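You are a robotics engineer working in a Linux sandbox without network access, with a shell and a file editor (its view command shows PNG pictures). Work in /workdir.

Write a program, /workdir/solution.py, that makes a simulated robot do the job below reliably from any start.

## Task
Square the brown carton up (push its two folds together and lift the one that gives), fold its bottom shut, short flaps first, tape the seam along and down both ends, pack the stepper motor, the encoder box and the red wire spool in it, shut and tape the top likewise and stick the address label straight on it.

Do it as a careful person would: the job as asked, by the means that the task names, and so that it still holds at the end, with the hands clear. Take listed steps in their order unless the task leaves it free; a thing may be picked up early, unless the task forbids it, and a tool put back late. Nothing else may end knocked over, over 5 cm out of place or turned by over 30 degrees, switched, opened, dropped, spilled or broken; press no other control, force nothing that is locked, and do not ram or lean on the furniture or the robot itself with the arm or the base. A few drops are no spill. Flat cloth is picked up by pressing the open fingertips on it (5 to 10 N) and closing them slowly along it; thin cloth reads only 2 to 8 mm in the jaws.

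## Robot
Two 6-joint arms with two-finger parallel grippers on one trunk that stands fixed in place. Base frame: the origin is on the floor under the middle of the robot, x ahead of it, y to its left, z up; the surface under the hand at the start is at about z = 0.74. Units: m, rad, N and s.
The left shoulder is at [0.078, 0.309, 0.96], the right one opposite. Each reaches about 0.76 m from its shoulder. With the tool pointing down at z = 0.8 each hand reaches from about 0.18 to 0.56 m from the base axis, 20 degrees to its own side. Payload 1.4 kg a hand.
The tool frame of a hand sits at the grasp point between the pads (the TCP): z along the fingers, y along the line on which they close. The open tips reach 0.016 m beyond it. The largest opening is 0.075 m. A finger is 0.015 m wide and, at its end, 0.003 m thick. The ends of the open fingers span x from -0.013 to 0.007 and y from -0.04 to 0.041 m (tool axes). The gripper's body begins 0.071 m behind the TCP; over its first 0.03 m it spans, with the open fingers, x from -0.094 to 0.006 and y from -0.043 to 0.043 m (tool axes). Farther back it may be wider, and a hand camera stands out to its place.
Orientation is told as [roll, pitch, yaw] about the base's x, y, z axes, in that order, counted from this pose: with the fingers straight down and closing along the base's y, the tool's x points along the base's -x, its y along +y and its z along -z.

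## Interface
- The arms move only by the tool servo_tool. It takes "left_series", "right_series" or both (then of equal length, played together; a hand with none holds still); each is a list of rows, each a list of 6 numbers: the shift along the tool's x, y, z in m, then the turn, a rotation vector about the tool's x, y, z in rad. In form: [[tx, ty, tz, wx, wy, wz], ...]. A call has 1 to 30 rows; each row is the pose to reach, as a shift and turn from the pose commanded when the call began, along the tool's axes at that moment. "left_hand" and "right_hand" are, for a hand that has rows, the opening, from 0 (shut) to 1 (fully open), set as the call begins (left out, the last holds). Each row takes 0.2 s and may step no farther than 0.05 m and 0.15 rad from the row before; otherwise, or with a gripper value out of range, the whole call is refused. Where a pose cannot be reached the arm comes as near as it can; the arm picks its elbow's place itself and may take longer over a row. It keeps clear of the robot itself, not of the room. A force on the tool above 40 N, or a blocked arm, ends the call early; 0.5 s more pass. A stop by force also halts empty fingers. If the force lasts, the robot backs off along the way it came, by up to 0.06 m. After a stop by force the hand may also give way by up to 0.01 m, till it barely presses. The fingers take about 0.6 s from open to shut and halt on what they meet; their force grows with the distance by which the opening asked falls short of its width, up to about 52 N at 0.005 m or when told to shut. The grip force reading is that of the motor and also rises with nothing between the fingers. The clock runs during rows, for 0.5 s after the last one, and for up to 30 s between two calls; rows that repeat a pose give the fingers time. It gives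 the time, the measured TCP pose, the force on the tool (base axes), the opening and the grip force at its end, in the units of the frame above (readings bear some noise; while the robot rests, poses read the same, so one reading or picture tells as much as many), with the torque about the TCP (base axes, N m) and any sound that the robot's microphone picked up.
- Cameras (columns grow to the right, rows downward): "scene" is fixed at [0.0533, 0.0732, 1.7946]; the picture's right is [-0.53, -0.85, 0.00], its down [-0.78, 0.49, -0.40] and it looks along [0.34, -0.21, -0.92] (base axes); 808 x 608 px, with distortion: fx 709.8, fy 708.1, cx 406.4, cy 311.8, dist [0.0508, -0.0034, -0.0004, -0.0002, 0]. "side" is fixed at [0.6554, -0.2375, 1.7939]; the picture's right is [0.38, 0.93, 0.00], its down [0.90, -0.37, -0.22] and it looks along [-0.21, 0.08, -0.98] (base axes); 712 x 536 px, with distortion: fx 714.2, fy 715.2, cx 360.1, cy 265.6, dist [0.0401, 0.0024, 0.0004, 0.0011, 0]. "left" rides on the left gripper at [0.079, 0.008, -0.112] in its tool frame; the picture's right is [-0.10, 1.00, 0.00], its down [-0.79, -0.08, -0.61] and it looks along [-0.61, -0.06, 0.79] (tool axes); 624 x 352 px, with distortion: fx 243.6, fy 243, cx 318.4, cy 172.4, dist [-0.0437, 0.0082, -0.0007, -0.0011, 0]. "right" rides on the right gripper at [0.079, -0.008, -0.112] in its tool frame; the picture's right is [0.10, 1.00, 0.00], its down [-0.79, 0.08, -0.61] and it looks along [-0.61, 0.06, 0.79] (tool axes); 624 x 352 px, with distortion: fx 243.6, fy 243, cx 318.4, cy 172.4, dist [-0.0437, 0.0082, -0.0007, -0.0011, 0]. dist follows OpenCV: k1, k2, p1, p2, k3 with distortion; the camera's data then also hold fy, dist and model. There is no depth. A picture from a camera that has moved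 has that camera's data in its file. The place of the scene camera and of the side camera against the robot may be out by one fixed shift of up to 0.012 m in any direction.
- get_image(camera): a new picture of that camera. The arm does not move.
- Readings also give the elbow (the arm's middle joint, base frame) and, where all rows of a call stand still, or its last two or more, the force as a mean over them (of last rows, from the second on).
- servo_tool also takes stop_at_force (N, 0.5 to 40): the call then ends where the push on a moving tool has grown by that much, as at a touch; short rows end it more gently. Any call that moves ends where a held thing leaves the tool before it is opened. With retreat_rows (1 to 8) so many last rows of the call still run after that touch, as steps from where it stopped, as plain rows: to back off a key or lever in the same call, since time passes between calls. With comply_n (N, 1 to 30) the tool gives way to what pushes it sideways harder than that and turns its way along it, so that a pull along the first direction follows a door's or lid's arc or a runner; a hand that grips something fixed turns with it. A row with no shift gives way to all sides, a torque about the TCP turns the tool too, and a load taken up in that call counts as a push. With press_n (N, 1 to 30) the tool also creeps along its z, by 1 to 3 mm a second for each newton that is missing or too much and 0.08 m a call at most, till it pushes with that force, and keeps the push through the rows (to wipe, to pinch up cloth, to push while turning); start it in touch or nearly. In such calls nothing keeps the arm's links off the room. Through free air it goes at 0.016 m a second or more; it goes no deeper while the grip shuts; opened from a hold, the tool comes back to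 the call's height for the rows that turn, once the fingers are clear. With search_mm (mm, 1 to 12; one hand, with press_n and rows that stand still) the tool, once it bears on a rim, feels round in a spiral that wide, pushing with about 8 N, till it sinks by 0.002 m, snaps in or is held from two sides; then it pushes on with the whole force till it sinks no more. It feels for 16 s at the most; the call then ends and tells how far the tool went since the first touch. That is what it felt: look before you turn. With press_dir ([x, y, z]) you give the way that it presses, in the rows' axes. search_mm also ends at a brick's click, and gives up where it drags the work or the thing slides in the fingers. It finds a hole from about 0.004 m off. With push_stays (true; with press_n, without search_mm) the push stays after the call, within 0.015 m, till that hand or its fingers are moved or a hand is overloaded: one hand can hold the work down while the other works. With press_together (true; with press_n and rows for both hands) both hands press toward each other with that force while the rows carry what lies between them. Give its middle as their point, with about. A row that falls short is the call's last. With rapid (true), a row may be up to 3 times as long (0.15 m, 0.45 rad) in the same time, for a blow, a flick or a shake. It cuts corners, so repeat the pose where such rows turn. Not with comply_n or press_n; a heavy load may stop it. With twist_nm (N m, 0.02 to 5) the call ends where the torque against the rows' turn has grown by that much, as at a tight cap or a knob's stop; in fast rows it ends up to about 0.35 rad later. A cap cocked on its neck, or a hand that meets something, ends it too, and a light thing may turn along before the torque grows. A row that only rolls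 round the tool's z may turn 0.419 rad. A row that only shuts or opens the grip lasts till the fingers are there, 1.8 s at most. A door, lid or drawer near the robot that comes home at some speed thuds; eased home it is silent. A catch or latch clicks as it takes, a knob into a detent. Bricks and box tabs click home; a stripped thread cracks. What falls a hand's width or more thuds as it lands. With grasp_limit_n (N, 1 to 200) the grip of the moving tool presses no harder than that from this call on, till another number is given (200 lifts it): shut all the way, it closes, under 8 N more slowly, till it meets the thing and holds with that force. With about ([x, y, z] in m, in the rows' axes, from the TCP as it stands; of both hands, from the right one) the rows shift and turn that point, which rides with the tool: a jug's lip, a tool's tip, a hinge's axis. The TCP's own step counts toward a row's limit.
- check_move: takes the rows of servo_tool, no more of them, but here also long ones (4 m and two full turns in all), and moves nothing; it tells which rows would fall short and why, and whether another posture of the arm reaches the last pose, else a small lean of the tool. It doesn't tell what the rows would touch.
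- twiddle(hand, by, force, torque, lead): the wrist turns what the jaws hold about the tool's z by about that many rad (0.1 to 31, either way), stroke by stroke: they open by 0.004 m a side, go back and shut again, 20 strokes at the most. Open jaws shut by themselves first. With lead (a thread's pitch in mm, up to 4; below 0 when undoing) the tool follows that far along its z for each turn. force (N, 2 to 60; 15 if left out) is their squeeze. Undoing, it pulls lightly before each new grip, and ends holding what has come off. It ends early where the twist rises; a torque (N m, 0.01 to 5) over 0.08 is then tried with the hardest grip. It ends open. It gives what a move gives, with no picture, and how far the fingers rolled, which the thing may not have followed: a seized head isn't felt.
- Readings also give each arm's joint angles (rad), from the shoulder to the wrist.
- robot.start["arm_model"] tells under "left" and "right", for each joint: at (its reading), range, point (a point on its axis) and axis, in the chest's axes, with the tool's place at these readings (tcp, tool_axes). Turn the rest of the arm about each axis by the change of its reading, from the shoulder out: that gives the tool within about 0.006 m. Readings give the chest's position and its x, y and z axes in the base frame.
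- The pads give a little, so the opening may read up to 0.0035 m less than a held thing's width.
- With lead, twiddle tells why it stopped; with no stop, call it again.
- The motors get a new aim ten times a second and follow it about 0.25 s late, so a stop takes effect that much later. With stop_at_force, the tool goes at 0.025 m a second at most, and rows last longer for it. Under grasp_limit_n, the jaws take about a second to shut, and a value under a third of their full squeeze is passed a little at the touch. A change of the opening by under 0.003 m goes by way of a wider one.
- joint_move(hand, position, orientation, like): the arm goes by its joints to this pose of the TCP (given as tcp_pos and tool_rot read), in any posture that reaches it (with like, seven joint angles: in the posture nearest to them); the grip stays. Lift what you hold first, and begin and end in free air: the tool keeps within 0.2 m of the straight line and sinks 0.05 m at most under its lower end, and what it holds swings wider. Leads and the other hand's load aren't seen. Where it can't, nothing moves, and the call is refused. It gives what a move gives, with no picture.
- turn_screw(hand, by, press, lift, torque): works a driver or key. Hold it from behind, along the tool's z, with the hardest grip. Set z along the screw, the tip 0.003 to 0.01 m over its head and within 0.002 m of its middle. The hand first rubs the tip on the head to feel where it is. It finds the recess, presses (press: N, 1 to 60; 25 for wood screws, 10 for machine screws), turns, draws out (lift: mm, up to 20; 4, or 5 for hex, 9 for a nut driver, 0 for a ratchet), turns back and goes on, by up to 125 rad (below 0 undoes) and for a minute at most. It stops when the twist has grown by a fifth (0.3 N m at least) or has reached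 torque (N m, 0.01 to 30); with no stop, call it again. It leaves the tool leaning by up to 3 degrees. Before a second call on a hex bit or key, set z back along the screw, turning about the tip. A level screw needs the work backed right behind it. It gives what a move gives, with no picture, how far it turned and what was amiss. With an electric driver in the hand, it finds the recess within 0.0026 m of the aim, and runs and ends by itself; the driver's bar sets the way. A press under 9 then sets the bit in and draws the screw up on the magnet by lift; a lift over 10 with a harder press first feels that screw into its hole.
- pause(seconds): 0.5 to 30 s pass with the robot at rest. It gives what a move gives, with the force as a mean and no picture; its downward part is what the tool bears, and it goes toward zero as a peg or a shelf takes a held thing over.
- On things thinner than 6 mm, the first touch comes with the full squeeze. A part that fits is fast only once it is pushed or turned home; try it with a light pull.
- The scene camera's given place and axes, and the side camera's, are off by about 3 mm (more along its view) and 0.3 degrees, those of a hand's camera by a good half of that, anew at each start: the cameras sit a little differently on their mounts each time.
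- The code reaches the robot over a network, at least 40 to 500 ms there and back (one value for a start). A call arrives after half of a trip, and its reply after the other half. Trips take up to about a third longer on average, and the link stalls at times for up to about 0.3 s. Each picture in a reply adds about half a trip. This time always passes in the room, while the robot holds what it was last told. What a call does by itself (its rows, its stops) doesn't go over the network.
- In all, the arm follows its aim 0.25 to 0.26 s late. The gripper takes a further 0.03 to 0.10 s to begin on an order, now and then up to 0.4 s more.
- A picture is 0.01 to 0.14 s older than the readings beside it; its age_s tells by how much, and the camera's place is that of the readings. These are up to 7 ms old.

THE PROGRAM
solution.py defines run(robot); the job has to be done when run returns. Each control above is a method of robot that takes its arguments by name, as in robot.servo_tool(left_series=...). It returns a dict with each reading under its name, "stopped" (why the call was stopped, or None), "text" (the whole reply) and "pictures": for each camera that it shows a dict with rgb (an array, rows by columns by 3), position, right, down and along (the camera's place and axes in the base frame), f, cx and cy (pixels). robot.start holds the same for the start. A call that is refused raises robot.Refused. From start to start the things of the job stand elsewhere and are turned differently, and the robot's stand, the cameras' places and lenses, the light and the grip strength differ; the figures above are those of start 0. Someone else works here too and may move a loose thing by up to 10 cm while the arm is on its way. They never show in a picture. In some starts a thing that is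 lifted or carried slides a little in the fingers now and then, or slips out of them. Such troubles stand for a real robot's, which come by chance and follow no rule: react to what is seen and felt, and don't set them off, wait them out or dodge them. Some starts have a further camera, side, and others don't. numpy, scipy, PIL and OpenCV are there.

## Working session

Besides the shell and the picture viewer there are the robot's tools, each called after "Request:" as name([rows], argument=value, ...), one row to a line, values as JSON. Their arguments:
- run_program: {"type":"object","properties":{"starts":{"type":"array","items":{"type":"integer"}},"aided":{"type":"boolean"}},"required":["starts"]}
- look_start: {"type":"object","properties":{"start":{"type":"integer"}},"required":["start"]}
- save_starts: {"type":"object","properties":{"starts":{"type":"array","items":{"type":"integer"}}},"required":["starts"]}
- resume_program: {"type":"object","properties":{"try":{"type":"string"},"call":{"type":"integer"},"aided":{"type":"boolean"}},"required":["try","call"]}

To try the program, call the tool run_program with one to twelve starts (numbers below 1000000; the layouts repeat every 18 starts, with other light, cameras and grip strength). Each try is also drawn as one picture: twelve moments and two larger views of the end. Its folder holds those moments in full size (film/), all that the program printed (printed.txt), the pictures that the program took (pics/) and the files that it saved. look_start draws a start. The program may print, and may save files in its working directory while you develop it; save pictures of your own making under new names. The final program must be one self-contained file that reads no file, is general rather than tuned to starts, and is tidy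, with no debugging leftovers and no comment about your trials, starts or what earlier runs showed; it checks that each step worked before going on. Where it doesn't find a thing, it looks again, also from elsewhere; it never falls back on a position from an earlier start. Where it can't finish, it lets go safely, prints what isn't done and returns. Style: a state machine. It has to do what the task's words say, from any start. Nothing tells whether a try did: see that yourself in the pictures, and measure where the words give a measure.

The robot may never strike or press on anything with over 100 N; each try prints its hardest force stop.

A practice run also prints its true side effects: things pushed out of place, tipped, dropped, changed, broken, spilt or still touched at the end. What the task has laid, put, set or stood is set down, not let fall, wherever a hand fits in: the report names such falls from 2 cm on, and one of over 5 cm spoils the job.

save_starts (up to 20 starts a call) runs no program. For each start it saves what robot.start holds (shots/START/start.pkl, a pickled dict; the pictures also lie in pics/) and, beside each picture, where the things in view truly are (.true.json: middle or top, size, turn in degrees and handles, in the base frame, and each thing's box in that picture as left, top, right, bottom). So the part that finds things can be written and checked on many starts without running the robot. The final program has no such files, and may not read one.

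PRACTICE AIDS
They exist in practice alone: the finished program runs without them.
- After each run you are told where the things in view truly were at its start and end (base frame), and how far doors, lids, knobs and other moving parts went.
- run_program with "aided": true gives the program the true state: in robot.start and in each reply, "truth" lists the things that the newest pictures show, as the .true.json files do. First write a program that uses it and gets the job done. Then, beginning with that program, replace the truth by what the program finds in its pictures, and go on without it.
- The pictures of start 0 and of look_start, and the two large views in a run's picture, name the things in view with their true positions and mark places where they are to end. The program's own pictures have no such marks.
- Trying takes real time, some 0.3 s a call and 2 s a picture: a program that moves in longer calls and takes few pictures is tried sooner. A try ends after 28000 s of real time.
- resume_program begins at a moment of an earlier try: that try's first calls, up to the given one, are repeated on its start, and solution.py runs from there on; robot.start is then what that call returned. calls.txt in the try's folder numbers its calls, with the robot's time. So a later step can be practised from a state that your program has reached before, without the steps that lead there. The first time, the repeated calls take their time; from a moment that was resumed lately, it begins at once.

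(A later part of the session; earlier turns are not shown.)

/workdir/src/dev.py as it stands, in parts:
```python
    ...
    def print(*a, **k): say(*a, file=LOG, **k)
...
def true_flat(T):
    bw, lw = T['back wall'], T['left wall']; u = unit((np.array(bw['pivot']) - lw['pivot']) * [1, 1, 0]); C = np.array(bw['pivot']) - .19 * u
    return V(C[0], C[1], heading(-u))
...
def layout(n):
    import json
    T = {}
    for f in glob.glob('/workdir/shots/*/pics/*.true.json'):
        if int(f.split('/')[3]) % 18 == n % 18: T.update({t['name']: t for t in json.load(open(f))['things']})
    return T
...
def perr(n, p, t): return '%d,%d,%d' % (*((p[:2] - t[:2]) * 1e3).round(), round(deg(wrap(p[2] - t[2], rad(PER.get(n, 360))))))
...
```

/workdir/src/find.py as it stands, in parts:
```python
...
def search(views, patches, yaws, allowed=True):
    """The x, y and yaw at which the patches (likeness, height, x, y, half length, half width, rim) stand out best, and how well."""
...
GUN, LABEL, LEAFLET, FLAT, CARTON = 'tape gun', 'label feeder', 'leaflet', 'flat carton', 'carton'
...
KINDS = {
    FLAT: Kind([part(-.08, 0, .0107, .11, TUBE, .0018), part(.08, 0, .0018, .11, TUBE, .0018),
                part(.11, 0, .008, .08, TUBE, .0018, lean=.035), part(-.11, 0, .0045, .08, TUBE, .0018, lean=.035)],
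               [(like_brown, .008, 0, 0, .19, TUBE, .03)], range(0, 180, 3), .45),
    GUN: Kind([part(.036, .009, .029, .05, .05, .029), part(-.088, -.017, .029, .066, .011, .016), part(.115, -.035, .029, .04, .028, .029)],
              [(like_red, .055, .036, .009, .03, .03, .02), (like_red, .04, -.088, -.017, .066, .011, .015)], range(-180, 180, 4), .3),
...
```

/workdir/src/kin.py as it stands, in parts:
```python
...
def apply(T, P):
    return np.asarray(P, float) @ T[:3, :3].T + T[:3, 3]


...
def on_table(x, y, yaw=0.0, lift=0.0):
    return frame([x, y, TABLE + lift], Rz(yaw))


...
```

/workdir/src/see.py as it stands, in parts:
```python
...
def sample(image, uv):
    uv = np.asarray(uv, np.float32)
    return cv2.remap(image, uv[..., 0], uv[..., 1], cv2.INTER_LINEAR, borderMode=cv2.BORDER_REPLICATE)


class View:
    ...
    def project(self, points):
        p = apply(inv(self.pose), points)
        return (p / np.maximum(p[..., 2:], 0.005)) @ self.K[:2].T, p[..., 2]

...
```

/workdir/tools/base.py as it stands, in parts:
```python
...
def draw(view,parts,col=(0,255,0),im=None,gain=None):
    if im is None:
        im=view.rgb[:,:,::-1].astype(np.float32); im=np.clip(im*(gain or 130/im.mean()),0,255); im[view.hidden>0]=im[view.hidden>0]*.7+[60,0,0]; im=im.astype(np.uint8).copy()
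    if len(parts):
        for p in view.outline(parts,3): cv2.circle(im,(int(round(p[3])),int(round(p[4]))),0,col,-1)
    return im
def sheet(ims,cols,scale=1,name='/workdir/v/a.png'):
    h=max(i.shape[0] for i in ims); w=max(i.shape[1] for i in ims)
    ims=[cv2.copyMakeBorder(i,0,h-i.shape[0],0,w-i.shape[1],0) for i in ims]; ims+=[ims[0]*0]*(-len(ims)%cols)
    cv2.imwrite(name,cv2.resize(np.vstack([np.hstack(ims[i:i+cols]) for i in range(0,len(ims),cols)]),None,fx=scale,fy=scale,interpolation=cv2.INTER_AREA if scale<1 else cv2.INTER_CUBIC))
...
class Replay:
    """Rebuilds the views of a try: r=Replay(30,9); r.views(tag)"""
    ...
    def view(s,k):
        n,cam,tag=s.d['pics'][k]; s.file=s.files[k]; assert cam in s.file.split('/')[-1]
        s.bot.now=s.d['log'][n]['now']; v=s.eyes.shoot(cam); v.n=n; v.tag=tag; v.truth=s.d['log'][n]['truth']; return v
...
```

```bash
cd /workdir; for s in 17 14 8 15 11 7; do echo "== $s: $(grep '^==' runs/050_start$s/log.txt | awk '{printf "%s%s ", substr($2,2), substr($4,1,7)}' | sed 's/fold_fa.*//')"; done; grep -A14 "== .* square_up" runs/050_start17/log.txt | grep "fit carton\|^==\|push\|free" | cut -c1-120 | head -40
```

```text
== 17: 0survey 20make_ro 37make_ro 56make_ro 75make_ro 75align 86align 97align 101raise_f 116align 120raise_f 135align 147align 151raise_f 166align 170raise_f 185align 197align 201raise_f 216align 220raise_f 235square_ 251square_ 255stand_u 261stand_u 265fold_sh 271fold_sh 284fold_lo 290fold_lo 306
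== 14: 0survey 20make_ro 39make_ro 58make_ro 58align 69align 80align 91align 95raise_f 110align 114raise_f 129align 139align 143raise_f 158align 162raise_f 177square_ 193square_ 197stand_u 203stand_u 207fold_sh 216fold_lo 228
== 8: 0survey 20make_ro 37make_ro 37align 48align 52raise_f 63align 75align 79raise_f 94square_ 102square_ 118square_ 126stand_u 132stand_u 136fold_sh 145fold_lo 157
== 15: 0survey 23survey 42make_ro 59make_ro 59align 69align 73raise_f 88align 92raise_f 107square_ 123square_ 127stand_u 133stand_u 137fold_sh 143fold_sh 156fold_lo 168
== 11: 0survey 20make_ro 39make_ro 59make_ro 59align 64align 76align 88align 100align 104raise_f 119square_ 135square_ 139stand_u 145stand_u 149fold_sh 158fold_lo 170
== 7: 0survey 20make_ro 39make_ro 58make_ro 58align 69align 73raise_f 88align 92raise_f 107square_ 123square_ 127stand_u 133stand_u 137fold_sh 146fold_lo 158
== #235 t=404 square_up
#239 fit carton share 0.83 err -2,-3,1 [-64   0   0   0   0]=
#251 free |l 382,14,908 lag 0,1,2 F 2,-1,0 |r 380,-338,951 lag 0,1,3 F -4,4,-2 |C380,-258,742 y-91 t0 rw:76 
== #251 t=437 square_up
#255 fit carton share 0.82 err -2,-4,0 [-14   1   0   0   0]C380,-258,742 y-91 t0 rw:75 
== #255 t=442 stand_up
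== #261 t=465 stand_up
#265 fit carton share 0.87 err 0,-7,-1 [-31   2  -1   0   2]=
== #265 t=472 fold_short
== #271 t=488 fold_short
```

```bash
cd /workdir; for s in 17 14; do echo "== $s"; awk '/^== /{p=($4=="raise_fold")} p' runs/050_start$s/log.txt | grep "best\|down\|touch\|push 14\|push 40\|^==" | sed 's/ lag [-0-9,]*//g; s/|C.* t0//' | cut -c1-130 | awk '/best/{printf "%s %s %s %s; ",$3,$4,$5,$6; next} 1' ; done
```

```text
== 17
== #101 t=182 raise_fold
(-90 35 -89) 1.000; (0 0 0) 0.971; #105 down |l 375,-142,739 F -5,5,5 |r 375,-554,740 F -7,4,6 |=
#108 touch -1,-1,1 3,31,1 |l 375,-142,740 F -3,3,5 |r 376,-524,744 F 2,-6,0  rw:2 
#112 push 14 20 0.369 |l 374,-148,742 F 3,17,6 |r 372,-514,785 F 1,-16,1 |C379,-249,754 y-91 t6 rw:2 
#114 push 40 10 0.372 |l 374,-145,741 F -5,12,5 |r 378,-501,849 F 6,-14,3 |C381,-246,773 y-90 t16 rw:2 
== #120 t=215 raise_fold
(-90 27 -89) 1.000; (-90 4 -90) 1.000; #124 down |l 375,-127,738 F -5,4,4 |r 375,-545,740 F -1,2,7 |=
#127 touch 0,2,1 2,30,2 |l 375,-128,739 F -4,4,4 |r 375,-513,745 F 2,-6,-1 |C380,-237,743 y-90 t1 rw:2 
#131 push 14 20 0.373 |l 374,-134,741 F -7,24,3 |r 371,-504,785 F 3,-18,0 |C379,-237,754 y-91 t7 rw:2 
#133 push 40 10 0.376 |l 374,-131,740 F 3,8,6 |r 376,-491,849 F 4,-15,2 |C381,-233,773 y-90 t17 rw:2 
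== #151 t=263 raise_fold
(-92 42 -89) 1.000; (87 3 89) 0.835; #155 down |l 381,-137,740 F -3,4,5 |r 372,-554,740 F -1,2,6 |=
#158 touch -2,0,1 6,31,1 |l 381,-138,741 F -3,4,6 |r 373,-520,743 F 2,-5,-1  rw:2 
#162 push 14 20 0.370 |l 383,-144,744 F 3,17,4 |r 368,-511,784 F -1,-16,0 |C384,-246,754 y-92 t6 rw:2 
#164 push 40 10 0.374 |l 383,-141,741 F 4,6,4 |r 373,-500,847 F -5,-11,1 |C386,-243,772 y-92 t16 rw:2 
== #170 t=297 raise_fold
(-92 35 -89) 1.000; (0 0 2) 1.000; #174 down |l 389,-125,740 F -3,1,2 |r 371,-542,739 F -1,1,7 |=
#177 touch 2,1,0 5,29,2 |l 389,-125,740 F 0,0,3 |r 373,-510,744 F -1,-6,-1  rw:2 
#181 push 14 20 0.372 |l 386,-132,742 F 1,18,5 |r 369,-501,783 F -2,-15,0 |C386,-234,754 y-93 t6 rw:2 
#183 push 40 10 0.376 |l 385,-129,740 F 0,7,5 |r 374,-489,845 F -1,-12,2 |C388,-231,772 y-92 t16 rw:2 
== #201 t=346 raise_fold
(-91 27 -89) 1.000; (-91 4 -90) 1.000; #205 down |l 380,-136,738 F -8,8,7 |r 373,-552,739 F 0,1,4 |=
#208 touch -1,1,1 5,28,4 |l 379,-137,739 F -2,2,5 |r 377,-523,745 F 1,-5,0 |C382,-246,743 y-90 t1 rw:2 
#212 push 14 20 0.373 |l 379,-143,742 F 2,14,3 |r 370,-514,783 F -5,-13,2 |C380,-245,754 y-91 t6 rw:2 
#214 push 40 10 0.376 |l 379,-140,740 F 5,5,4 |r 377,-501,847 F 2,-14,2 |C382,-242,773 y-90 t16 rw:2 
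== #220 t=379 raise_fold
(-91 42 -89) 1.000; (88 3 89) 1.000; #224 down |l 379,-125,740 F -3,3,4 |r 373,-542,740 F -1,1,5 |=
#227 touch 1,2,0 5,30,1 |l 379,-125,740 F -3,2,5 |r 375,-510,743 F 2,-6,-1  rw:2 
#231 push 14 20 0.372 |l 379,-131,742 F 2,14,4 |r 368,-501,784 F 1,-15,2 |C382,-235,747 y-92 t3 rw:10 
#233 push 40 10 0.353 |l 378,-129,740 F 1,8,4 |r 368,-466,846 F 1,-9,2  rw:43 
== 14
== #95 t=157 raise_fold
(-84 35 -89) 1.000; (0 0 -5) 0.936; #99 down |l 387,-90,741 F -2,3,4 |r 429,-503,738 F -6,3,7 |=
#102 touch -1,-1,0 1,30,1 |l 387,-90,741 F -3,3,5 |r 427,-471,741 F 2,-5,-1  rw:2 
#106 push 14 20 0.372 |l 386,-94,743 F -7,22,4 |r 420,-463,782 F 3,-16,1 |C403,-200,754 y-85 t6 rw:2 
#108 push 40 10 0.375 |l 387,-92,742 F 0,7,4 |r 423,-451,847 F 1,-13,1 |C403,-196,773 y-85 t16 rw:2 
== #114 t=189 raise_fold
(-84 27 -89) 1.000; (-84 4 -90) 1.000; #118 down |l 386,-78,739 F -2,1,5 |r 426,-493,738 F -1,2,4 |=
#121 touch 0,0,0 1,26,3 |l 386,-78,740 F -1,1,6 |r 424,-464,744 F 1,-6,-2 |C403,-191,743 y-84 t1 rw:2 
#125 push 14 20 0.375 |l 384,-84,742 F -3,18,5 |r 418,-455,782 F -1,-16,1 |C402,-189,754 y-85 t6 rw:2 
#127 push 40 10 0.378 |l 384,-81,741 F -2,8,5 |r 422,-442,846 F -4,-10,1 |C403,-185,773 y-84 t16 rw:2 
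== #143 t=232 raise_fold
(-89 42 -89) 1.000; (90 3 89) 0.791; #147 down |l 401,-83,740 F -5,3,5 |r 409,-498,738 F -2,2,4 |=
#150 touch -2,1,0 3,29,1 |l 401,-82,741 F -4,4,6 |r 410,-467,741 F 3,-6,-1  rw:2 
#154 push 14 20 0.373 |l 399,-88,743 F -2,20,6 |r 406,-458,781 F 2,-17,0 |C408,-193,754 y-90 t6 rw:2 
#156 push 40 10 0.377 |l 400,-85,741 F 0,8,4 |r 412,-447,843 F -2,-12,1 |C410,-190,772 y-89 t16 rw:2 
== #162 t=264 raise_fold
(-89 35 -89) 0.852; (0 0 0) 1.000; #166 down |l 400,-72,740 F -2,2,5 |r 406,-487,737 F -2,2,5 |=
#169 touch -1,0,0 1,27,0 |l 400,-72,740 F -2,1,5 |r 404,-458,739 F 2,-7,-1  rw:2 
#173 push 14 20 0.370 |l 398,-77,742 F -4,20,5 |r 400,-445,780 F 4,-16,0  rw:17 
#175 push 40 10 0.353 |l 399,-74,740 F 4,6,6 |r 400,-411,845 F -5,-7,3  rw:44 
```

```bash
cd /workdir; cat > tools/rf.py <<'EOF'
import glob,re,sys
for f in sorted(glob.glob('/workdir/runs/0*_start*/log.txt')):
    n=int(f.split('/')[3][:3])
    if n<int(sys.argv[1]): continue
    for blk in open(f).read().split('\n== '):
        if not blk.split('\n')[0].endswith('raise_fold'): continue
        b=re.findall(r'best \((\S+) (\S+) (\S+)\)',blk); sp=re.findall(r'push (\d+) (\d+) (\S+) \|l (\S+) lag (\S+) F (\S+) \|r (\S+) lag (\S+) F (\S+)(.*)',blk)
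        t=re.search(r'touch (\S+) (\S+) \|l (\S+).*\|r (\S+)',blk); d=re.search(r'down \|l (\S+).*\|r (\S+)',blk)
        if len(sp)<5: continue
        rw=[(re.search(r'rw:(\d+)',s[9]) or [0,'='])[1] for s in sp]
        ok=float(sp[-1][2])<float(sp[2][2])-.008
        z=lambda s:int(s.split(',')[2]); y=lambda s:int(s.split(',')[1])
        print(f.split('/')[3][1:].replace('_start','/').ljust(6),'OK' if ok else '--','L%s/%s R%s,%s'%(b[0][1],b[0][2],b[1][0],b[1][1]),'dzR',z(t[4])-z(d[2]),'dzL',z(sp[2][3])-z(d[1]),'FL',y(sp[2][5]),'FR',y(sp[2][8]),'lag',y(sp[2][4]),y(sp[2][7]),'zR',z(sp[2][6])-z(d[2]),' '.join(rw[:4]))
EOF
python3 tools/rf.py 44
```

```text
44/10  OK L35/-89 R0,0 dzR 0 dzL 2 FL 20 FR -20 lag -62 87 zR 47 2 2 19 29
44/3   OK L35/-89 R0,0 dzR 2 dzL 3 FL 16 FR -19 lag -63 89 zR 48 = = 19 29
44/8   OK L35/-89 R0,0 dzR 6 dzL 2 FL 20 FR -18 lag -70 100 zR 60 2 2 23 34
46/3   OK L35/-89 R0,0 dzR 2 dzL 1 FL 17 FR -17 lag -63 88 zR 48 = = 19 29
46/5   OK L35/-89 R0,0 dzR 1 dzL 3 FL 14 FR -17 lag -68 95 zR 50 = = = =
47/10  OK L35/-89 R0,0 dzR 2 dzL 2 FL 21 FR -22 lag -63 89 zR 46 2 2 18 29
47/3   OK L35/-89 R0,0 dzR 2 dzL 2 FL 18 FR -19 lag -62 88 zR 50 = = 19 29
47/5   OK L35/-89 R0,0 dzR 1 dzL 3 FL 18 FR -19 lag -69 95 zR 47 = = = =
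48/10  OK L35/-89 R0,0 dzR 3 dzL 3 FL 18 FR -18 lag -62 88 zR 45 2 2 17 28
48/3   OK L35/-89 R0,0 dzR 1 dzL 2 FL 18 FR -17 lag -63 89 zR 48 = = 19 30
48/5   OK L35/-89 R0,0 dzR 1 dzL 2 FL 18 FR -18 lag -69 94 zR 50 = = = =
49/0   OK L35/-89 R0,0 dzR 4 dzL 3 FL 20 FR -20 lag -64 82 zR 45 = = = =
49/1   OK L35/-89 R0,0 dzR 1 dzL 2 FL 19 FR -19 lag -60 79 zR 45 2 2 18 29
49/2   OK L35/-89 R0,0 dzR 2 dzL 3 FL 18 FR -19 lag -66 81 zR 44 2 2 17 29
49/4   OK L35/-89 R0,0 dzR 1 dzL 1 FL 18 FR -15 lag -66 86 zR 44 2 2 10 30
49/6   OK L35/-89 R0,0 dzR 2 dzL 4 FL 18 FR -17 lag -72 86 zR 44 2 2 18 30
50/11  OK L35/-89 R0,0 dzR 2 dzL 2 FL 19 FR -16 lag -66 81 zR 44 = = = =
50/12  -- L35/-89 R0,0 dzR 2 dzL 2 FL 14 FR -18 lag -71 88 zR 45 = = = =
50/12  OK L27/-89 R-91,4 dzR 3 dzL 4 FL 7 FR -16 lag -77 85 zR 42 = = = =
50/13  OK L35/-89 R0,0 dzR 2 dzL 3 FL 18 FR -17 lag -70 84 zR 44 2 2 17 29
50/14  -- L35/-89 R0,0 dzR 3 dzL 2 FL 22 FR -16 lag -70 86 zR 44 2 2 2 2
50/14  -- L27/-89 R-84,4 dzR 6 dzL 3 FL 18 FR -16 lag -74 85 zR 44 2 2 2 2
50/14  -- L42/-89 R90,3 dzR 3 dzL 3 FL 20 FR -17 lag -58 88 zR 43 2 2 2 2
50/14  OK L35/-89 R0,0 dzR 2 dzL 2 FL 20 FR -16 lag -68 85 zR 43 2 2 17 29
50/15  -- L35/-89 R0,0 dzR 1 dzL 1 FL 25 FR -15 lag -71 88 zR 44 2 2 2 2
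50/15  OK L27/-89 R-89,4 dzR 2 dzL 2 FL 11 FR -15 lag -80 88 zR 43 2 2 5 30
50/16  OK L35/-89 R0,0 dzR 2 dzL 2 FL 20 FR -19 lag -66 83 zR 47 = = = =
50/17  -- L35/-89 R0,0 dzR 4 dzL 3 FL 17 FR -16 lag -71 88 zR 45 2 2 2 2
50/17  -- L27/-89 R-90,4 dzR 5 dzL 3 FL 24 FR -18 lag -76 87 zR 45 2 2 2 2
50/17  -- L42/-89 R87,3 dzR 3 dzL 4 FL 17 FR -16 lag -59 90 zR 44 2 2 2 2
50/17  -- L35/-89 R0,0 dzR 5 dzL 2 FL 18 FR -15 lag -69 89 zR 44 2 2 2 2
50/17  -- L27/-89 R-91,4 dzR 6 dzL 4 FL 14 FR -13 lag -76 88 zR 44 2 2 2 2
50/17  OK L42/-89 R88,3 dzR 3 dzL 2 FL 14 FR -15 lag -58 88 zR 44 2 2 10 29
50/7   -- L35/-89 R0,0 dzR 2 dzL 3 FL 21 FR -17 lag -70 86 zR 42 2 2 2 2
50/7   OK L27/-89 R-87,4 dzR 2 dzL 2 FL 23 FR -14 lag -76 83 zR 43 2 2 17 29
50/8   OK L27/-89 R-87,4 dzR -1 dzL 1 FL 17 FR -16 lag -80 91 zR 44 2 2 5 32
50/9   OK L35/-89 R0,0 dzR 2 dzL 2 FL 18 FR -19 lag -60 82 zR 46 = = 18 28
```

```bash
cd /workdir; grep -B9 -A12 "could not be set down" runs/050_start13/log.txt | cut -c1-170; sed -n 95,234p src/find.py
```

```text
#346 gripped 0.048 0,-3,-3 |r 478,92,758 lag 1,0,1 F 0,1,0 |C514,-148,787 y-89 t90 bb:90 fb:90 lb:89 lt:-39 rb:89 
#351 put 0.048 3,1,-1 |r 425,-227,763 lag 0,-2,-1 F 0,0,0 |C514,-148,787 y-89 t90 bb:90 fb:90 lb:89 rb:89 rt:-41 rw:87 
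== #353 t=791 pack
#357 items {'red': np.float64(0.62)} |l 313,53,868 lag 1,-3,-2 F -3,6,0 |r 433,-201,956 lag 1,-1,5 F 0,0,-1 |C514,-148,787 y-89 t90 bb:90 lb:89 lt:-39 rb:89 rt:-41 rw:87 
#357 fit red wire spool share 0.62 err -4,0,0 
#360 fit red wire spool share 0.63 err 3,-3,0 
#360 take right red wire spool (-31 15 0) (70 15 0) 0.600 |r 375,83,835 lag -1,-1,-1 F 7,10,0 |C514,-148,787 y-89 t90 bb:90 fb:90 lb:89 lt:-39 rb:89 
#366 gripped 0.052 -2,0,-2 |r 378,77,751 lag -1,-14,-13 F -2,0,3 |C523,-181,787 y-87 t90 bb:90 fb:90 lb:89 lt:-83 rb:89 
#371 put 0.051 3,-2,33 |r 436,-139,791 lag -3,3,-48 F -4,-5,24 |C523,-181,787 y-87 t90 bb:90 fb:90 lb:89 lt:-46 rb:89 rw:87 
pack: the red wire spool could not be set down
#372 RECOVER |r 437,-143,953 lag 1,2,3 F 0,1,-2 |C523,-181,787 y-87 t90 bb:90 fb:90 lb:89 lt:-46 rt:-41 rw:87 
#377 put 0.051 1,1,3 |r 380,81,754 lag 1,-2,-8 F 3,6,1 |C523,-181,787 y-87 t90 bb:90 fb:90 lb:89 lt:-46 rb:89 
== #381 t=860 pack
#385 fit carton share 0.83 err -1,-2,0 [  3 -47   3 -44   3]C523,-181,787 y-87 t90 bb:90 fb:90 lt:-46 rb:89 rt:-41 rw:87 
#385 carry (-96 77 -90) 0.86 (65 66 69) 0.72 |l 350,6,962 lag 0,0,-1 F -2,1,-1 |r 353,-272,947 lag 2,0,1 F 0,0,0 |=
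#389 squeezed |l 433,-79,794 lag 0,-9,-1 F 0,4,0 |r 444,-305,786 lag -5,16,8 F 1,-7,0 |C523,-180,787 y-87 t90 bb:90 fb:90 lb:89 lt:-46 rb:89 rt:-41 rw:87 
#390 carried -1,2,0 |l 433,-44,793 lag -5,-7,-1 F 3,2,0 |r 429,-270,786 lag -7,15,8 F 2,-9,-2 |C516,-151,787 y-91 t90 bb:90 fb:90 lb:89 lt:-46 rb:89 rt:-41 rw:87 
#391 released |l 429,-7,786 lag 0,1,2 F 1,-1,-1 |r 428,-300,788 lag 0,-1,1 F -2,4,1 |C515,-150,787 y-91 t90 bb:90 fb:90 lb:89 lt:-46 rb:89 rt:-41 rw:87 
== #391 t=886 pack
#395 fit carton share 0.76 err -4,-2,0 [  3 -48   1 -45   4]C515,-150,787 y-91 t90 bb:90 lb:89 lt:-46 rb:89 rt:-41 rw:87 
#399 items {'red': np.float64(0.76)} |l 331,88,876 lag -1,-1,-1 F 4,-1,-1 |r 339,-276,932 lag -1,1,1 F 2,-2,0 |=
#399 fit red wire spool share 0.76 err -3,0,0 
    return front, end(ys[beyond], top[(xs > front) & (xs < front + 0.6)].T[beyond])


# The carton: half its inner length and width, the height of its walls, its flaps and its board.
LONG, SHORT, WALL, FLAP, BOARD = 0.11, 0.08, 0.091, 0.08, 0.0035
TUBE = WALL / 2 + FLAP
ITEMS = 'stepper motor', 'encoder box', 'red wire spool'
MOTOR, ENCODER, SPOOL = ITEMS
GUN, LABEL, LEAFLET, FLAT, CARTON = 'tape gun', 'label feeder', 'leaflet', 'flat carton', 'carton'


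def part(x, y, z, *half, lean=0.0):
    return frame([x, y, z], Ry(lean)), V(*half)


# Each thing in its own frame on the table: its boxes, the patches by which it is found, its yaws and the least score of a find.
Kind = namedtuple('Kind', 'parts patches yaws least')
KINDS = {
    FLAT: Kind([part(-.08, 0, .0107, .11, TUBE, .0018), part(.08, 0, .0018, .11, TUBE, .0018),
                part(.11, 0, .008, .08, TUBE, .0018, lean=.035), part(-.11, 0, .0045, .08, TUBE, .0018, lean=.035)],
               [(like_brown, .008, 0, 0, .19, TUBE, .03)], range(0, 180, 3), .45),
    GUN: Kind([part(.036, .009, .029, .05, .05, .029), part(-.088, -.017, .029, .066, .011, .016), part(.115, -.035, .029, .04, .028, .029)],
              [(like_red, .055, .036, .009, .03, .03, .02), (like_red, .04, -.088, -.017, .066, .011, .015)], range(-180, 180, 4), .3),
    LABEL: Kind([part(-.037, 0, .037, .06, .059, .037), part(0, 0, .075, .0475, .031, .001)],
                [(like_paper, .075, 0, 0, .0475, .031, .02), (like_dark, .075, -.073, 0, .022, .058, 0), (like_dark, .04, -.037, 0, .058, .058, .04)],
                range(90, 271, 5), .25),
    LEAFLET: Kind([part(.135, 0, .11, .04, .21, .163, lean=.63)],
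                  [(like_print, 0, .03, 0, .03, .21, .025), (like_brown, .05, .04, 0, .03, .19, .02)], range(-30, 31, 3), .08),
    ENCODER: Kind([part(0, 0, .0225, .0375, .024, .0225)],
                  [(like_blue, .035, 0, 0, .0375, .024, .02)] * 2 + [(like_thing, .045, 0, 0, .0375, .024, .015)], range(0, 180, 10), .12),
    SPOOL: Kind([part(0, 0, .019, .024, .024, .019)],
                [(like_red, .018, 0, 0, .03, .03, 0)] * 3 + [(like_thing, .035, 0, 0, .022, .022, .02)], [0, 45], .07),
    MOTOR: Kind([part(0, 0, .02, .021, .021, .02), part(0, 0, .05, .003, .003, .01)],
                [(like_thing, .038, 0, 0, .021, .021, .02), (like_thing, .008, 0, 0, .021, .021, .02)], range(0, 90, 15), .15),
}


def boxes_of(name, place):
    return [box(on_table(*place) @ T, *half) for T, half in KINDS[name].parts]


def outline_of(name, place):
    """The convex parts whose outline the cameras are to find, and the likeness by which they do."""
    T = on_table(*place)
    if name == GUN:
        return [drum(T @ frame([.036, .009, .053]), .037, .002), solids(boxes_of(name, place))[1]]
    if name == SPOOL:
        return [drum(T @ frame([0, 0, .019]), .026, .019)]
    if name == MOTOR:
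        return [np.concatenate([solid(T @ frame([0, 0, .02]), *half, .02) for half in ((.021, .017), (.017, .021))])]
    return solids(boxes_of(name, place))[name == LABEL:]


LIKENESS = {FLAT: like_card, GUN: like_red, LABEL: like_paper, ENCODER: like_thing, SPOOL: like_thing, MOTOR: like_thing}


def model_of(name, place, spread=0.012):
    return Model(lambda p: outline_of(name, p), LIKENESS[name], place, [spread, spread, 0.3 if name in ITEMS else 0.08])


def clear_of(name, place, margin):
    """The cells of the map that lie this far from a thing."""
    return distances(np.dstack([MAP, np.full(MAP.shape[:2], TABLE + 0.02)]), [(T, half + EZ) for T, half in boxes_of(name, place)]) > margin


def refine(eyes, name, views, place, reaches=(10, 8, 6, 4, 3)):
    """The best fit of the thing's outline near a place, whose yaw may be unsure."""
    turns = {ENCODER: (0, 45, 90, 135), MOTOR: (0, 30, 60)}.get(name, (0,))
    return max((eyes.fit(views, [model_of(name, place + [0, 0, rad(turn)])], reaches) for turn in turns), key=lambda fit: fit.share)


def without(views, parts):
    """The views with these parts blanked out."""
    views = [copy.copy(view) for view in views]
    for view in views:
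        view.hide(parts, 2)
    return views


def item_within(views, parts):
    """Which item the colours within this outline tell, if any."""
    shares = [np.c_[like_blue(v)[inside], like_red(v)[inside], v.shade[inside] > 0.7] for v in views for inside in [v.mask(parts) > v.hidden]]
    blue, red, dark = np.concatenate(shares + [np.zeros((50, 3))]).mean(0)
    return ENCODER if blue > 0.13 else SPOOL if red > 0.025 else MOTOR if dark > 0.025 else None


def find_items(eyes, views, areas):
    """The fits of those items that the views show in their areas of the map."""
    fits, free = {}, True
    for name in sorted(areas, key=(ENCODER, SPOOL, MOTOR).index):
        area = areas[name] & free
        for _ in range(3):
            place, score = search(views, KINDS[name].patches, KINDS[name].yaws, area)
            if score < KINDS[name].least:
                break
            fit = refine(eyes, name, views, place, (16, 12, 8, 6, 4, 3))
            parts = outline_of(name, fit.numbers)
            if fit.share > LIKELY and item_within(views, parts) == name:
                fits[name], free, views = fit, free & clear_of(name, fit.numbers, 0.012), without(views, parts)
                break
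            area = area & clear_of(name, place, 0)
    return fits


def stays_left(views, place):
    """The flat carton's place, turned so that its x points to the fold that stays down: the slits lie nearer to that one."""
    def slits(x):
        points = apply(on_table(*place, .012), [(x + d, s * y, 0) for d in np.linspace(-.012, .012, 25) for y in (.07, .09, .11) for s in (-1, 1)])
        lines = [np.where(sample(v.hidden, uv) == 0, sample(v.shade, uv), np.nan) for v in views for uv in [v.project(points)[0].reshape(25, 6, 2)]]
        return np.nansum([np.ptp(line, axis=0) for line in lines])
    return place + [0, 0, math.pi * (slits(-.03) > slits(.03))]


def take_stock(eyes, views):
    """The places of all things that the views show, and the table's front and left edges; the cameras are calibrated on the way."""
    def find(name, allowed):
        place, score = search(views, KINDS[name].patches, KINDS[name].yaws, allowed)
        if score < KINDS[name].least:
            raise Trouble('the %s is not to be seen' % name)
        return place
    fit = eyes.fit(views, [model_of(FLAT, find(FLAT, True), 0.02)], (30, 24, 16, 10, 6, 4))
    places = {FLAT: stays_left(views, fit.numbers)}
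    eyes.balance(views, apply(on_table(*places[FLAT], .01), [(x, y, 0) for x in np.linspace(-.15, .15, 9) for y in np.linspace(-.1, .1, 7)]))
    front, left = table_edges(views, places[FLAT])
    X, Y = MAP[..., 0] - places[FLAT][0], MAP[..., 1] - places[FLAT][1]
    free = (MAP[..., 0] > front + 0.01) & (MAP[..., 1] < left - 0.015) & clear_of(FLAT, places[FLAT], 0.012)
    for name in (GUN, LABEL, LEAFLET, ENCODER, SPOOL, MOTOR):
        places[name] = find(name, free & ((abs(X - 0.27) < 0.15) & (abs(Y) < 0.25) if name == LEAFLET else True))
        if name in ITEMS:
            places[name] = refine(eyes, name, views, places[name]).numbers
        free &= clear_of(name, places[name], 0.06 if name == GUN else -0.01 if name == LABEL else 0.012)
        if name == GUN:
            free &= (MAP[..., 1] > places[name][1]) & (MAP[..., 0] < front + 0.6)
        if name == LEAFLET:
            free &= (MAP - places[name][:2]) @ level(places[name][2])[:2] < 0.03
    names = [name for name in places if name != LEAFLET]
    fit = eyes.fit(views, [model_of(name, places[name]) for name in names], (14, 10, 8, 6, 4, 3))
    eyes.learn(fit._replace(slack={}))
    places.update(zip(names, fit.numbers.reshape(-1, 3)))
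    return places, max(front + 0.008, 0.17), left - 0.005
```

```bash
cd /workdir; cat src/see.py | sed -n 1,135p; sed -n 1,94p src/find.py
```

```text
CARD_COLOUR = 0.21, 0.29


@lru_cache(None)
def edges(*half):
    return V(*[np.roll([t, a, b], k) for k in range(3) for t in np.linspace(-1, 1, 2 + int(half[k] / 0.02)) for a in (-1, 1) for b in (-1, 1)]) * half


def solid(T, *half):
    """Points along the edges of a box."""
    return apply(T, edges(*half))


def solids(boxes):
    return [solid(inv(where), *half) for where, half in boxes]


def drum(T, radius, half):
    """Points on the rims of a cylinder that stands along z."""
    a = np.linspace(0, 2 * math.pi, 25)[1:]
    return apply(T, [(radius * math.cos(t), radius * math.sin(t), z) for t in a for z in (-half, half)])


def own_hand(opening):
    """Fingers and body of the hand in its tool frame."""
    blade = [(.008, .017, .004), (-.009, .017, .004), (-.046, -.027, .014), (-.096, -.047, .024), (-.096, -.06, .024), (.008, -.06, .024)]
    fingers = [np.array([(x, s * (opening / 2 + y), z) for x, z, thick in blade for y in (-.001, thick)]) for s in (-1, 1)]
    return fingers + [solid(frame([-.044, 0, -.069]), .052, .058, .014)]


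def sample(image, uv):
    uv = np.asarray(uv, np.float32)
    return cv2.remap(image, uv[..., 0], uv[..., 1], cv2.INTER_LINEAR, borderMode=cv2.BORDER_REPLICATE)


class View:
    """A picture without its distortion, and what the robot itself hides in it."""

    def __init__(self, camera, picture, angles=None):
        self.camera, self.angles = camera, angles
        self.K = np.array([[picture['f'], 0, picture['cx']], [0, picture.get('fy', picture['f']), picture['cy']], [0, 0, 1]])
        dist = np.array(picture.get('dist', np.zeros(5)), float)
        self.rgb = cv2.undistort(picture['rgb'], self.K, dist)
        self.hidden = (cv2.undistort(np.full(self.rgb.shape[:2], 255, np.uint8), self.K, dist) < 250).astype(np.float32)
        self.hidden[[0, -1]] = self.hidden[:, [0, -1]] = 1
        self.pose = self.told = frame(picture['position'], np.array([picture['right'], picture['down'], picture['along']]).T)
        log = np.log(cv2.GaussianBlur(self.rgb.astype(np.float32), (0, 0), 0.6) + 4)
        self.colour = np.dstack([log[..., 0] - log[..., 1], log[..., 1] - log[..., 2], log.mean(2)])
        self.balance(np.zeros(2))

    def balance(self, cast):
        """Redness, warmth and shade (against the table's), without the camera's colour cast."""
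        self.red = self.colour[..., 0] - cast[0]
        self.warm = self.red + self.colour[..., 1] - cast[1]
        table = (abs(self.warm - 0.13) < 0.05) & (self.hidden == 0)
        self.shade = (np.percentile(self.colour[..., 2][table], 70) if table.sum() > 2000 else 5.1) - self.colour[..., 2]

    def project(self, points):
        p = apply(inv(self.pose), points)
        return (p / np.maximum(p[..., 2:], 0.005)) @ self.K[:2].T, p[..., 2]

    def pull(self, points, normals):
        """By how many pixels along its normal each point's image moves for a metre of the point's own motion."""
        p = apply(inv(self.pose), points)
        g = normals * self.K.diagonal()[:2] / p[:, 2:]
        return np.c_[g, -(g * p[:, :2]).sum(1) / p[:, 2]] @ self.pose[:3, :3].T

    def hull(self, points):
        """The points of a convex part that make its outline, by number, and their pixels."""
        uv, depth = self.project(points)
        ahead = np.flatnonzero(depth > 0.015)
        if len(ahead) < 3:
            return ahead[:0], uv[:0]
        order = ahead[cv2.convexHull(uv[ahead].astype(np.float32), returnPoints=False)[:, 0]]
        return order, uv[order]

    def mask(self, parts):
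        mask = np.zeros(self.hidden.shape, np.uint8)
        for uv in (self.hull(part)[1] for part in parts):
            if len(uv):
                cv2.fillConvexPoly(mask, np.round(16 * uv).astype(np.int32), 1, shift=4)
        return mask

    def hide(self, parts, margin=3):
        self.hidden = np.maximum(self.hidden, cv2.dilate(self.mask(parts), np.ones((2 * margin + 1,) * 2)))

    def hide_balls(self, centres, radii):
        for (u, v), depth, radius in zip(*self.project(centres), radii):
            if depth > 2 * radius and abs(u) + abs(v) < 3000:
                cv2.circle(self.hidden, (int(u), int(v)), int(self.K[0, 0] * (radius + 0.018) / depth), 1, -1)

    def outline(self, parts, spacing=5):
        """Places on the outline of the parts: as blends (i, j, t) of their points, with pixels and outward normals."""
        mask, found, first = self.mask(parts).astype(np.float32), [], 0
        for part in parts:
            order, uv = self.hull(part)
            if len(uv) >= 3:
                side = np.roll(uv, -1, 0) - uv
                length = np.maximum(np.linalg.norm(side, axis=1), 1e-6)
                ends = np.cumsum(length)
                along = np.arange(spacing / 2, ends[-1], spacing)
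                k = np.searchsorted(ends, along)
                t = 1 - (ends[k] - along) / length[k]
                i, j = order[k], np.roll(order, -1)[k]
                depth = self.project(part)[1]
                blend = t * depth[i] / (t * depth[i] + (1 - t) * depth[j])
                found.append(np.c_[first + i, first + j, blend, uv[k] + t[:, None] * side[k], side[k, ::-1] * [1, -1] / length[k, None]])
            first += len(part)
        found = np.concatenate(found + [np.zeros((0, 7))])
        if len(found):
            beyond = (found[:, 3:5] + 2.5 * found[:, 5:])[None]
            found = found[(sample(mask, beyond)[0] < 0.3) & (sample(self.hidden, found[None, :, 3:5])[0] == 0)]
        return found

    def borders(self, places, likeness, reach):
        """How far outwards from each place the thing really ends, and how plainly (0 to 1)."""
        width = max(3, reach // 4)
        steps = np.arange(-reach - width, reach + width + 1)
        uv = places[:, None, 3:5] + steps[:, None] * places[:, None, 5:]
        like, hidden = sample(likeness, uv), sample(self.hidden, uv)
        slope = np.arange(-width, width + 1)
        kernel = (-np.sign(slope) * (width + 1 - abs(slope))).astype(np.float32)[None]
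        step = cv2.filter2D(like, -1, kernel / kernel.clip(0).sum())[:, width:-width]
        step *= cv2.blur(hidden, (2 * width + 1, 1))[:, width:-width] < 0.01
        offsets = steps[width:-width]
        best = (step * (1 - 0.4 * (offsets / reach) ** 2)).argmax(1).clip(1, 2 * reach - 1)
        before, peak, after = (step[np.arange(len(step)), best + k] for k in (-1, 0, 1))
        fine = np.clip(0.5 * (after - before) / np.maximum(2 * peak - before - after, 1e-3), -1, 1)
        return offsets[best] + fine, np.clip(2.5 * (peak - 0.2), 0, 1)


class Eyes:
    """The cameras, and what has been learnt of their errors: for each the flaws of its arm, then its own shift and turn."""


def like_card(view):
    return np.clip(view.warm / 0.45, -0.5, 2.2) - 3 * np.clip(2 * view.red - view.warm - 0.15, 0, 0.3)


def like_brown(view):
    return np.clip(1.6 - abs(view.warm - 0.52) / 0.15, 0, 1) * (view.red < 0.42)


def like_table(view):
    return np.clip(view.warm / 0.13, 0, 1) * np.clip(1 - view.shade / 0.8, 0, 1) * (view.warm < 0.3) + like_brown(view)


def like_red(view):
    return np.clip((2 * view.red - view.warm - 0.15) / 0.3, 0, 1)


def like_blue(view):
    return np.clip((-view.warm - 0.3) / 0.3, 0, 1)


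def like_dark(view):
    return np.clip((view.shade - 0.3) / 0.4, 0, 1) * (view.warm < 0.05)


def like_thing(view):
    """Whatever is colder, redder or much darker than the table."""
    return np.clip(np.maximum(np.maximum((0.12 - view.warm) / 0.12, like_red(view)), (view.shade - 0.6) / 0.4 * (view.warm < 0.35)), 0, 1)


def like_paper(view):
    return np.clip(0.6 - 1.2 * view.shade, -0.3, 1) - np.clip(view.warm / 0.25, 0, 0.6)


def like_print(view):
    """Paper with brown pictures on it."""
    return np.clip((0.12 - view.warm) / 0.1, 0, 1) * (view.warm > -0.06) * (view.shade < 0.5) + like_brown(view)


CELL = 0.005
# Shares of an outline that must lie on edges in the pictures.
SURE, LIKELY = 0.6, 0.4
MAP = np.dstack(np.meshgrid(np.arange(0.1, 0.95, CELL), np.arange(-0.85, 0.42, CELL), indexing='ij'))


def cells_near(place, radius):
    return np.linalg.norm(MAP - place[:2], axis=-1) < radius


def overhead(views, likeness, height):
    """A map of the table from above: the mean likeness of what the views show at this height over it."""
    points = np.dstack([MAP, np.full(MAP.shape[:2], TABLE + height)])
    total, weight = 0, 0.03
    for view in views:
        uv, depth = view.project(points)
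        ray = view.pose[:3, 3] - points
        w = (depth > 0.05) * (sample(view.hidden, uv) == 0) * ray[..., 2] ** 2 / (ray ** 2).sum(-1)
        total, weight = total + w * sample(likeness(view).astype(np.float32), uv), weight + w
    return (total / weight).astype(np.float32)


def search(views, patches, yaws, allowed=True):
    """The x, y and yaw at which the patches (likeness, height, x, y, half length, half width, rim) stand out best, and how well."""
    maps = [overhead(views, *patch[:2]) for patch in patches]
    reach = int(max(math.hypot(abs(x) + a + rim, abs(y) + b + rim) for _, _, x, y, a, b, rim in patches) / CELL) + 1
    grid = CELL * np.dstack(np.mgrid[-reach:reach + 1, -reach:reach + 1])
    best = None
    for yaw in np.radians(yaws):
        score = 0
        for image, (_, _, x, y, a, b, rim) in zip(maps, patches):
            out = (abs(grid @ Rz(yaw)[:2, :2] - [x, y]) - [a, b]).max(-1)
            inner, ring = np.clip(0.5 - out / CELL, 0, 1), (out > 0) & (out < rim)
            score = score + cv2.filter2D(image, -1, inner / inner.sum() - ring / max(ring.sum(), 1), borderType=cv2.BORDER_CONSTANT)
        score = np.where(allowed, score / len(patches), -1)
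        cell = np.unravel_index(score.argmax(), score.shape)
        if best is None or score[cell] > best[1]:
            best = V(*MAP[cell], yaw), float(score[cell])
    return best


def table_edges(views, middle):
    """The x of the table's front edge and the y of its left edge, given a place on it."""
    top = overhead(views, like_table, 0)
    xs, ys = MAP[:, 0, 0], MAP[0, :, 1]

    def end(steps, strip):
        """The first of these steps at which the table has fallen off."""
        profile = np.minimum(np.percentile(strip, 75, axis=1), 0.8)
        fall = np.convolve(np.pad(profile, 4, 'edge'), [-1] * 4 + [0] + [1] * 4, 'valid') / 4
        first = np.argmax(fall > min(0.25, 0.9 * fall.max()))
        return float(steps[first + fall[first:first + 7].argmax()])
    near, beyond = xs < middle[0], ys > middle[1] + 0.2
    front = end(xs[near][::-1], top[near][::-1, abs(ys - middle[1]) < 0.4])
```

```bash
cd /workdir; sed -n 136,248p src/see.py; cat > tools/s1.py <<'EOF'
exec(open('/workdir/tools/base.py').read())
for run,st in [(50,s) for s in (15,7,8,9,11,12,13,14,16,17)]+[(49,s) for s in (0,1,2,4,6)]:
    r=Replay(run,st); vs=[r.view(k) for k,p in enumerate(r.d['pics']) if p[2]=='survey' and p[0]<=20]
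    pl,sc=search(vs,KINDS[FLAT].patches,KINDS[FLAT].yaws,True); t=true_flat(layout(st))
    pts=apply(on_table(*t,.01), [(x, y, 0) for x in np.linspace(-.15, .15, 9) for y in np.linspace(-.1, .1, 7)])
    w=[np.median(sample(v.warm,v.project(pts)[0][None])[0][ok]) for v in vs for ok in [sample(v.hidden,v.project(pts)[0][None])[0]==0] if ok.sum()>10]
    print(st,len(vs),'%.2f'%sc,perr(FLAT,pl,t),np.round(w,2))
    if st==15: sheet([draw(v,[]) for v in vs],3,.6)
EOF
python3 tools/s1.py
```

```text
    CAMERAS = ('left', 'right', 'scene', 'side')
    ON_HAND = np.r_[np.radians([.8, 1.1, 1.1, 1.5, 1.8, 2, .6, .9, 1]), .005, .003, .005, rad(.6), [.002] * 3, [.0035] * 3]
    FIXED = np.r_[[1e-4] * FLAWS, [.008] * 3, [.005] * 3]
    SLACK = np.radians([.13, .22, .1, .2, .32, .25])
    EACH, ALL = FLAWS + 6, 4 * (FLAWS + 6)

    def __init__(self, bot):
        self.bot = bot
        self.fixed = [c for c in ('scene', 'side') if c in bot.robot.start['pictures']]
        self.errors = np.zeros(self.ALL)
        self.doubt = np.diag(np.r_[self.ON_HAND, self.ON_HAND, self.FIXED, self.FIXED] ** 2)
        self.cast = {camera: np.zeros(2) for camera in self.CAMERAS}
        self.mount = {side: inv(bot.reading(side)) @ View(side, bot.robot.start['pictures'][side]).told for side in SIDES}

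    def slot(self, camera):
        return self.EACH * self.CAMERAS.index(camera) + np.arange(self.EACH)

    def shoot(self, camera):
        bot = self.bot
        picture = bot.robot.get_image(camera=camera)['pictures'][camera]
        view = View(camera, picture, bot.read_angles(camera) if camera in SIDES else None)
        if camera in SIDES:
            view.hide([apply(bot.reading(camera), part) for part in own_hand(bot.opening(camera))])
        else:
            view.hide(solids(TRUNK[:1]))
        view.balance(self.cast[camera])
        view.pose = self.place(view, np.r_[self.errors[self.slot(camera)], np.zeros(6)])
        for side in SIDES:
            if side != camera:
                arm, q = bot.arm[side], bot.angles(side)
                shoulder, elbow = arm.joints(q)[:2]
                view.hide_balls(*Limb(arm, bot.opening(side)).body(q))
                view.hide_balls(np.linspace(shoulder - .08 * EZ, elbow, 9), [.045] * 9)
        return view

    def place(self, view, errors):
        """Where the camera truly was, given its errors and then the play of the joints in that posture; also for a stack of such."""
        pose, shift, turn, slack = view.told, *np.split(errors[..., FLAWS:], [3, 6], -1)
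        if view.angles is not None:
            arm = self.bot.arm[view.camera]
            pose = arm.pose(view.angles + errors[..., :FLAWS] @ arm.slips(view.angles).T + slack) @ inv(arm.pose(view.angles)) @ pose
        return pose @ frame(shift, Rotation.from_rotvec(turn).as_matrix())

    def fit(self, views, models, reaches=(24, 16, 10, 6, 4)):
        """The numbers of each model, near its guess, with which its outline lies on that in the views; and the cameras' errors."""
        ends = np.cumsum([0] + [len(model.guess) for model in models])
        n, m = ends[-1], ends[-1] + self.ALL
        prior = np.concatenate([model.guess for model in models] + [self.errors, np.zeros(6 * len(views))])
        weight = np.diag(np.concatenate([model.spread for model in models] + [np.ones(self.ALL), np.tile(self.SLACK, len(views))]) ** -2.0)
        weight[n:m, n:m] = np.linalg.inv(self.doubt)
        columns = [np.r_[n + self.slot(v.camera), m + 6 * k + np.arange(6)] for k, v in enumerate(views)]
        likes = [[model.likeness(view).astype(np.float32) for view in views] for model in models]
        x = prior.copy()
        for reach in reaches:
            rows, nudges = [(np.zeros((0, len(x))), *np.zeros((3, 0)))], []
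            for view, own in zip(views, columns):
                view.pose, *nudged = self.place(view, x[own] + 1e-5 * np.eye(len(own) + 1, len(own), -1))
                nudges.append((view.pose @ np.linalg.inv(nudged) - np.eye(4))[:, :3] / 1e-5)
            for k, model in enumerate(models):
                numbers = x[ends[k]:ends[k + 1]]
                parts = model.shape(numbers)
                points = np.concatenate(parts)
                motion = np.stack([np.concatenate(model.shape(numbers + d)) - points for d in 1e-4 * np.eye(len(numbers))], -1) / 1e-4
                for view, own, like, nudged in zip(views, columns, likes[k], nudges):
                    places = view.outline(parts)
                    if len(places):
                        i, j, t = places[:, 0].astype(int), places[:, 1].astype(int), places[:, 2:3]
                        p = (1 - t) * points[i] + t * points[j]
                        pull = view.pull(p, places[:, 5:])
                        J = np.zeros((len(p), len(x)))
                        J[:, ends[k]:ends[k + 1]] = np.einsum('pi,pin->pn', pull, (1 - t[..., None]) * motion[i] + t[..., None] * motion[j])
                        J[:, own] = (pull[:, :, None] * np.c_[p, np.ones(len(p))][:, None]).reshape(-1, 12) @ nudged.reshape(-1, 12).T
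                        rows.append((J, *view.borders(places, like, reach), np.full(len(p), k)))
            J, offset, plain, whose = (np.concatenate(column) for column in zip(*rows))
            change = np.zeros(len(x))
            for scale in np.geomspace(reach, max(0.7, reach / 6), 6):
                w = plain / (1 + ((J @ change - offset) / scale) ** 2) ** 2 / (2 + 0.2 * scale) ** 2
                information = (J.T * w) @ J + weight
                change = np.linalg.solve(information, (J.T * w) @ offset - weight @ (x - prior))
            x += change
        for view, own in zip(views, columns):
            view.pose = self.place(view, x[own])
        good = (np.abs(J @ change - offset) < 2) & (plain > 0.2)
        doubt = np.linalg.inv(information)
        return Fit(x[:n], min(good[whose == k].sum() / max(np.sum(whose == k), 20) for k in range(len(models))), np.sqrt(doubt.diagonal()[:n]),
                   x[n:m], doubt[n:m, n:m], {v.camera: x[own][-6:] for v, own in zip(views, columns)})

    def learn(self, fit):
        """Keeps the errors; an arm that has just looked also keeps half of the play that its last view showed."""
        self.errors, self.doubt = fit.errors, fit.doubt
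        for side in SIDES:
            self.bot.flaws[side] = self.errors[self.slot(side)][:FLAWS]
            self.bot.flaws[side][:6] += 0.5 * fit.slack.get(side, 0)

    def balance(self, views, card):
        """Each camera's colour cast, from points that lie on cardboard."""
        for camera in {view.camera for view in views}:
            own = [view for view in views if view.camera == camera]
            seen = np.concatenate([sample(v.colour, uv)[0][sample(v.hidden, uv)[0] == 0] for v in own for uv in [v.project(card)[0][None]]])
            if len(seen) > 10:
                self.cast[camera] = np.clip(np.median(seen, 0)[:2] - CARD_COLOUR, -0.12, 0.12)
            for view in own:
                view.balance(self.cast[camera])

    def vantage(self, side, target, Rs, distance):
        """Poses of the hand from which its camera sees the target in the free band above the fingers."""
        camera = self.mount[side]
        ahead = camera[:3, 3] + distance * camera[:3, :3] @ unit(V(0, np.interp(distance, (0.22, 0.3), (-0.37, -0.2)), 1))
        return frame(target - Rs @ ahead, Rs)


Model = namedtuple('Model', 'shape likeness guess spread')
Fit = namedtuple('Fit', 'numbers share spread errors doubt slack')Traceback (most recent call last):
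  File "/workdir/tools/s1.py", line 4, in <module>
    pl,sc=search(vs,KINDS[FLAT].patches,KINDS[FLAT].yaws,True); t=true_flat(layout(st))
                                                                  ~~~~~~~~~^^^^^^^^^^^^
  File "<string>", line 53, in true_flat
KeyError: 'back wall'
```

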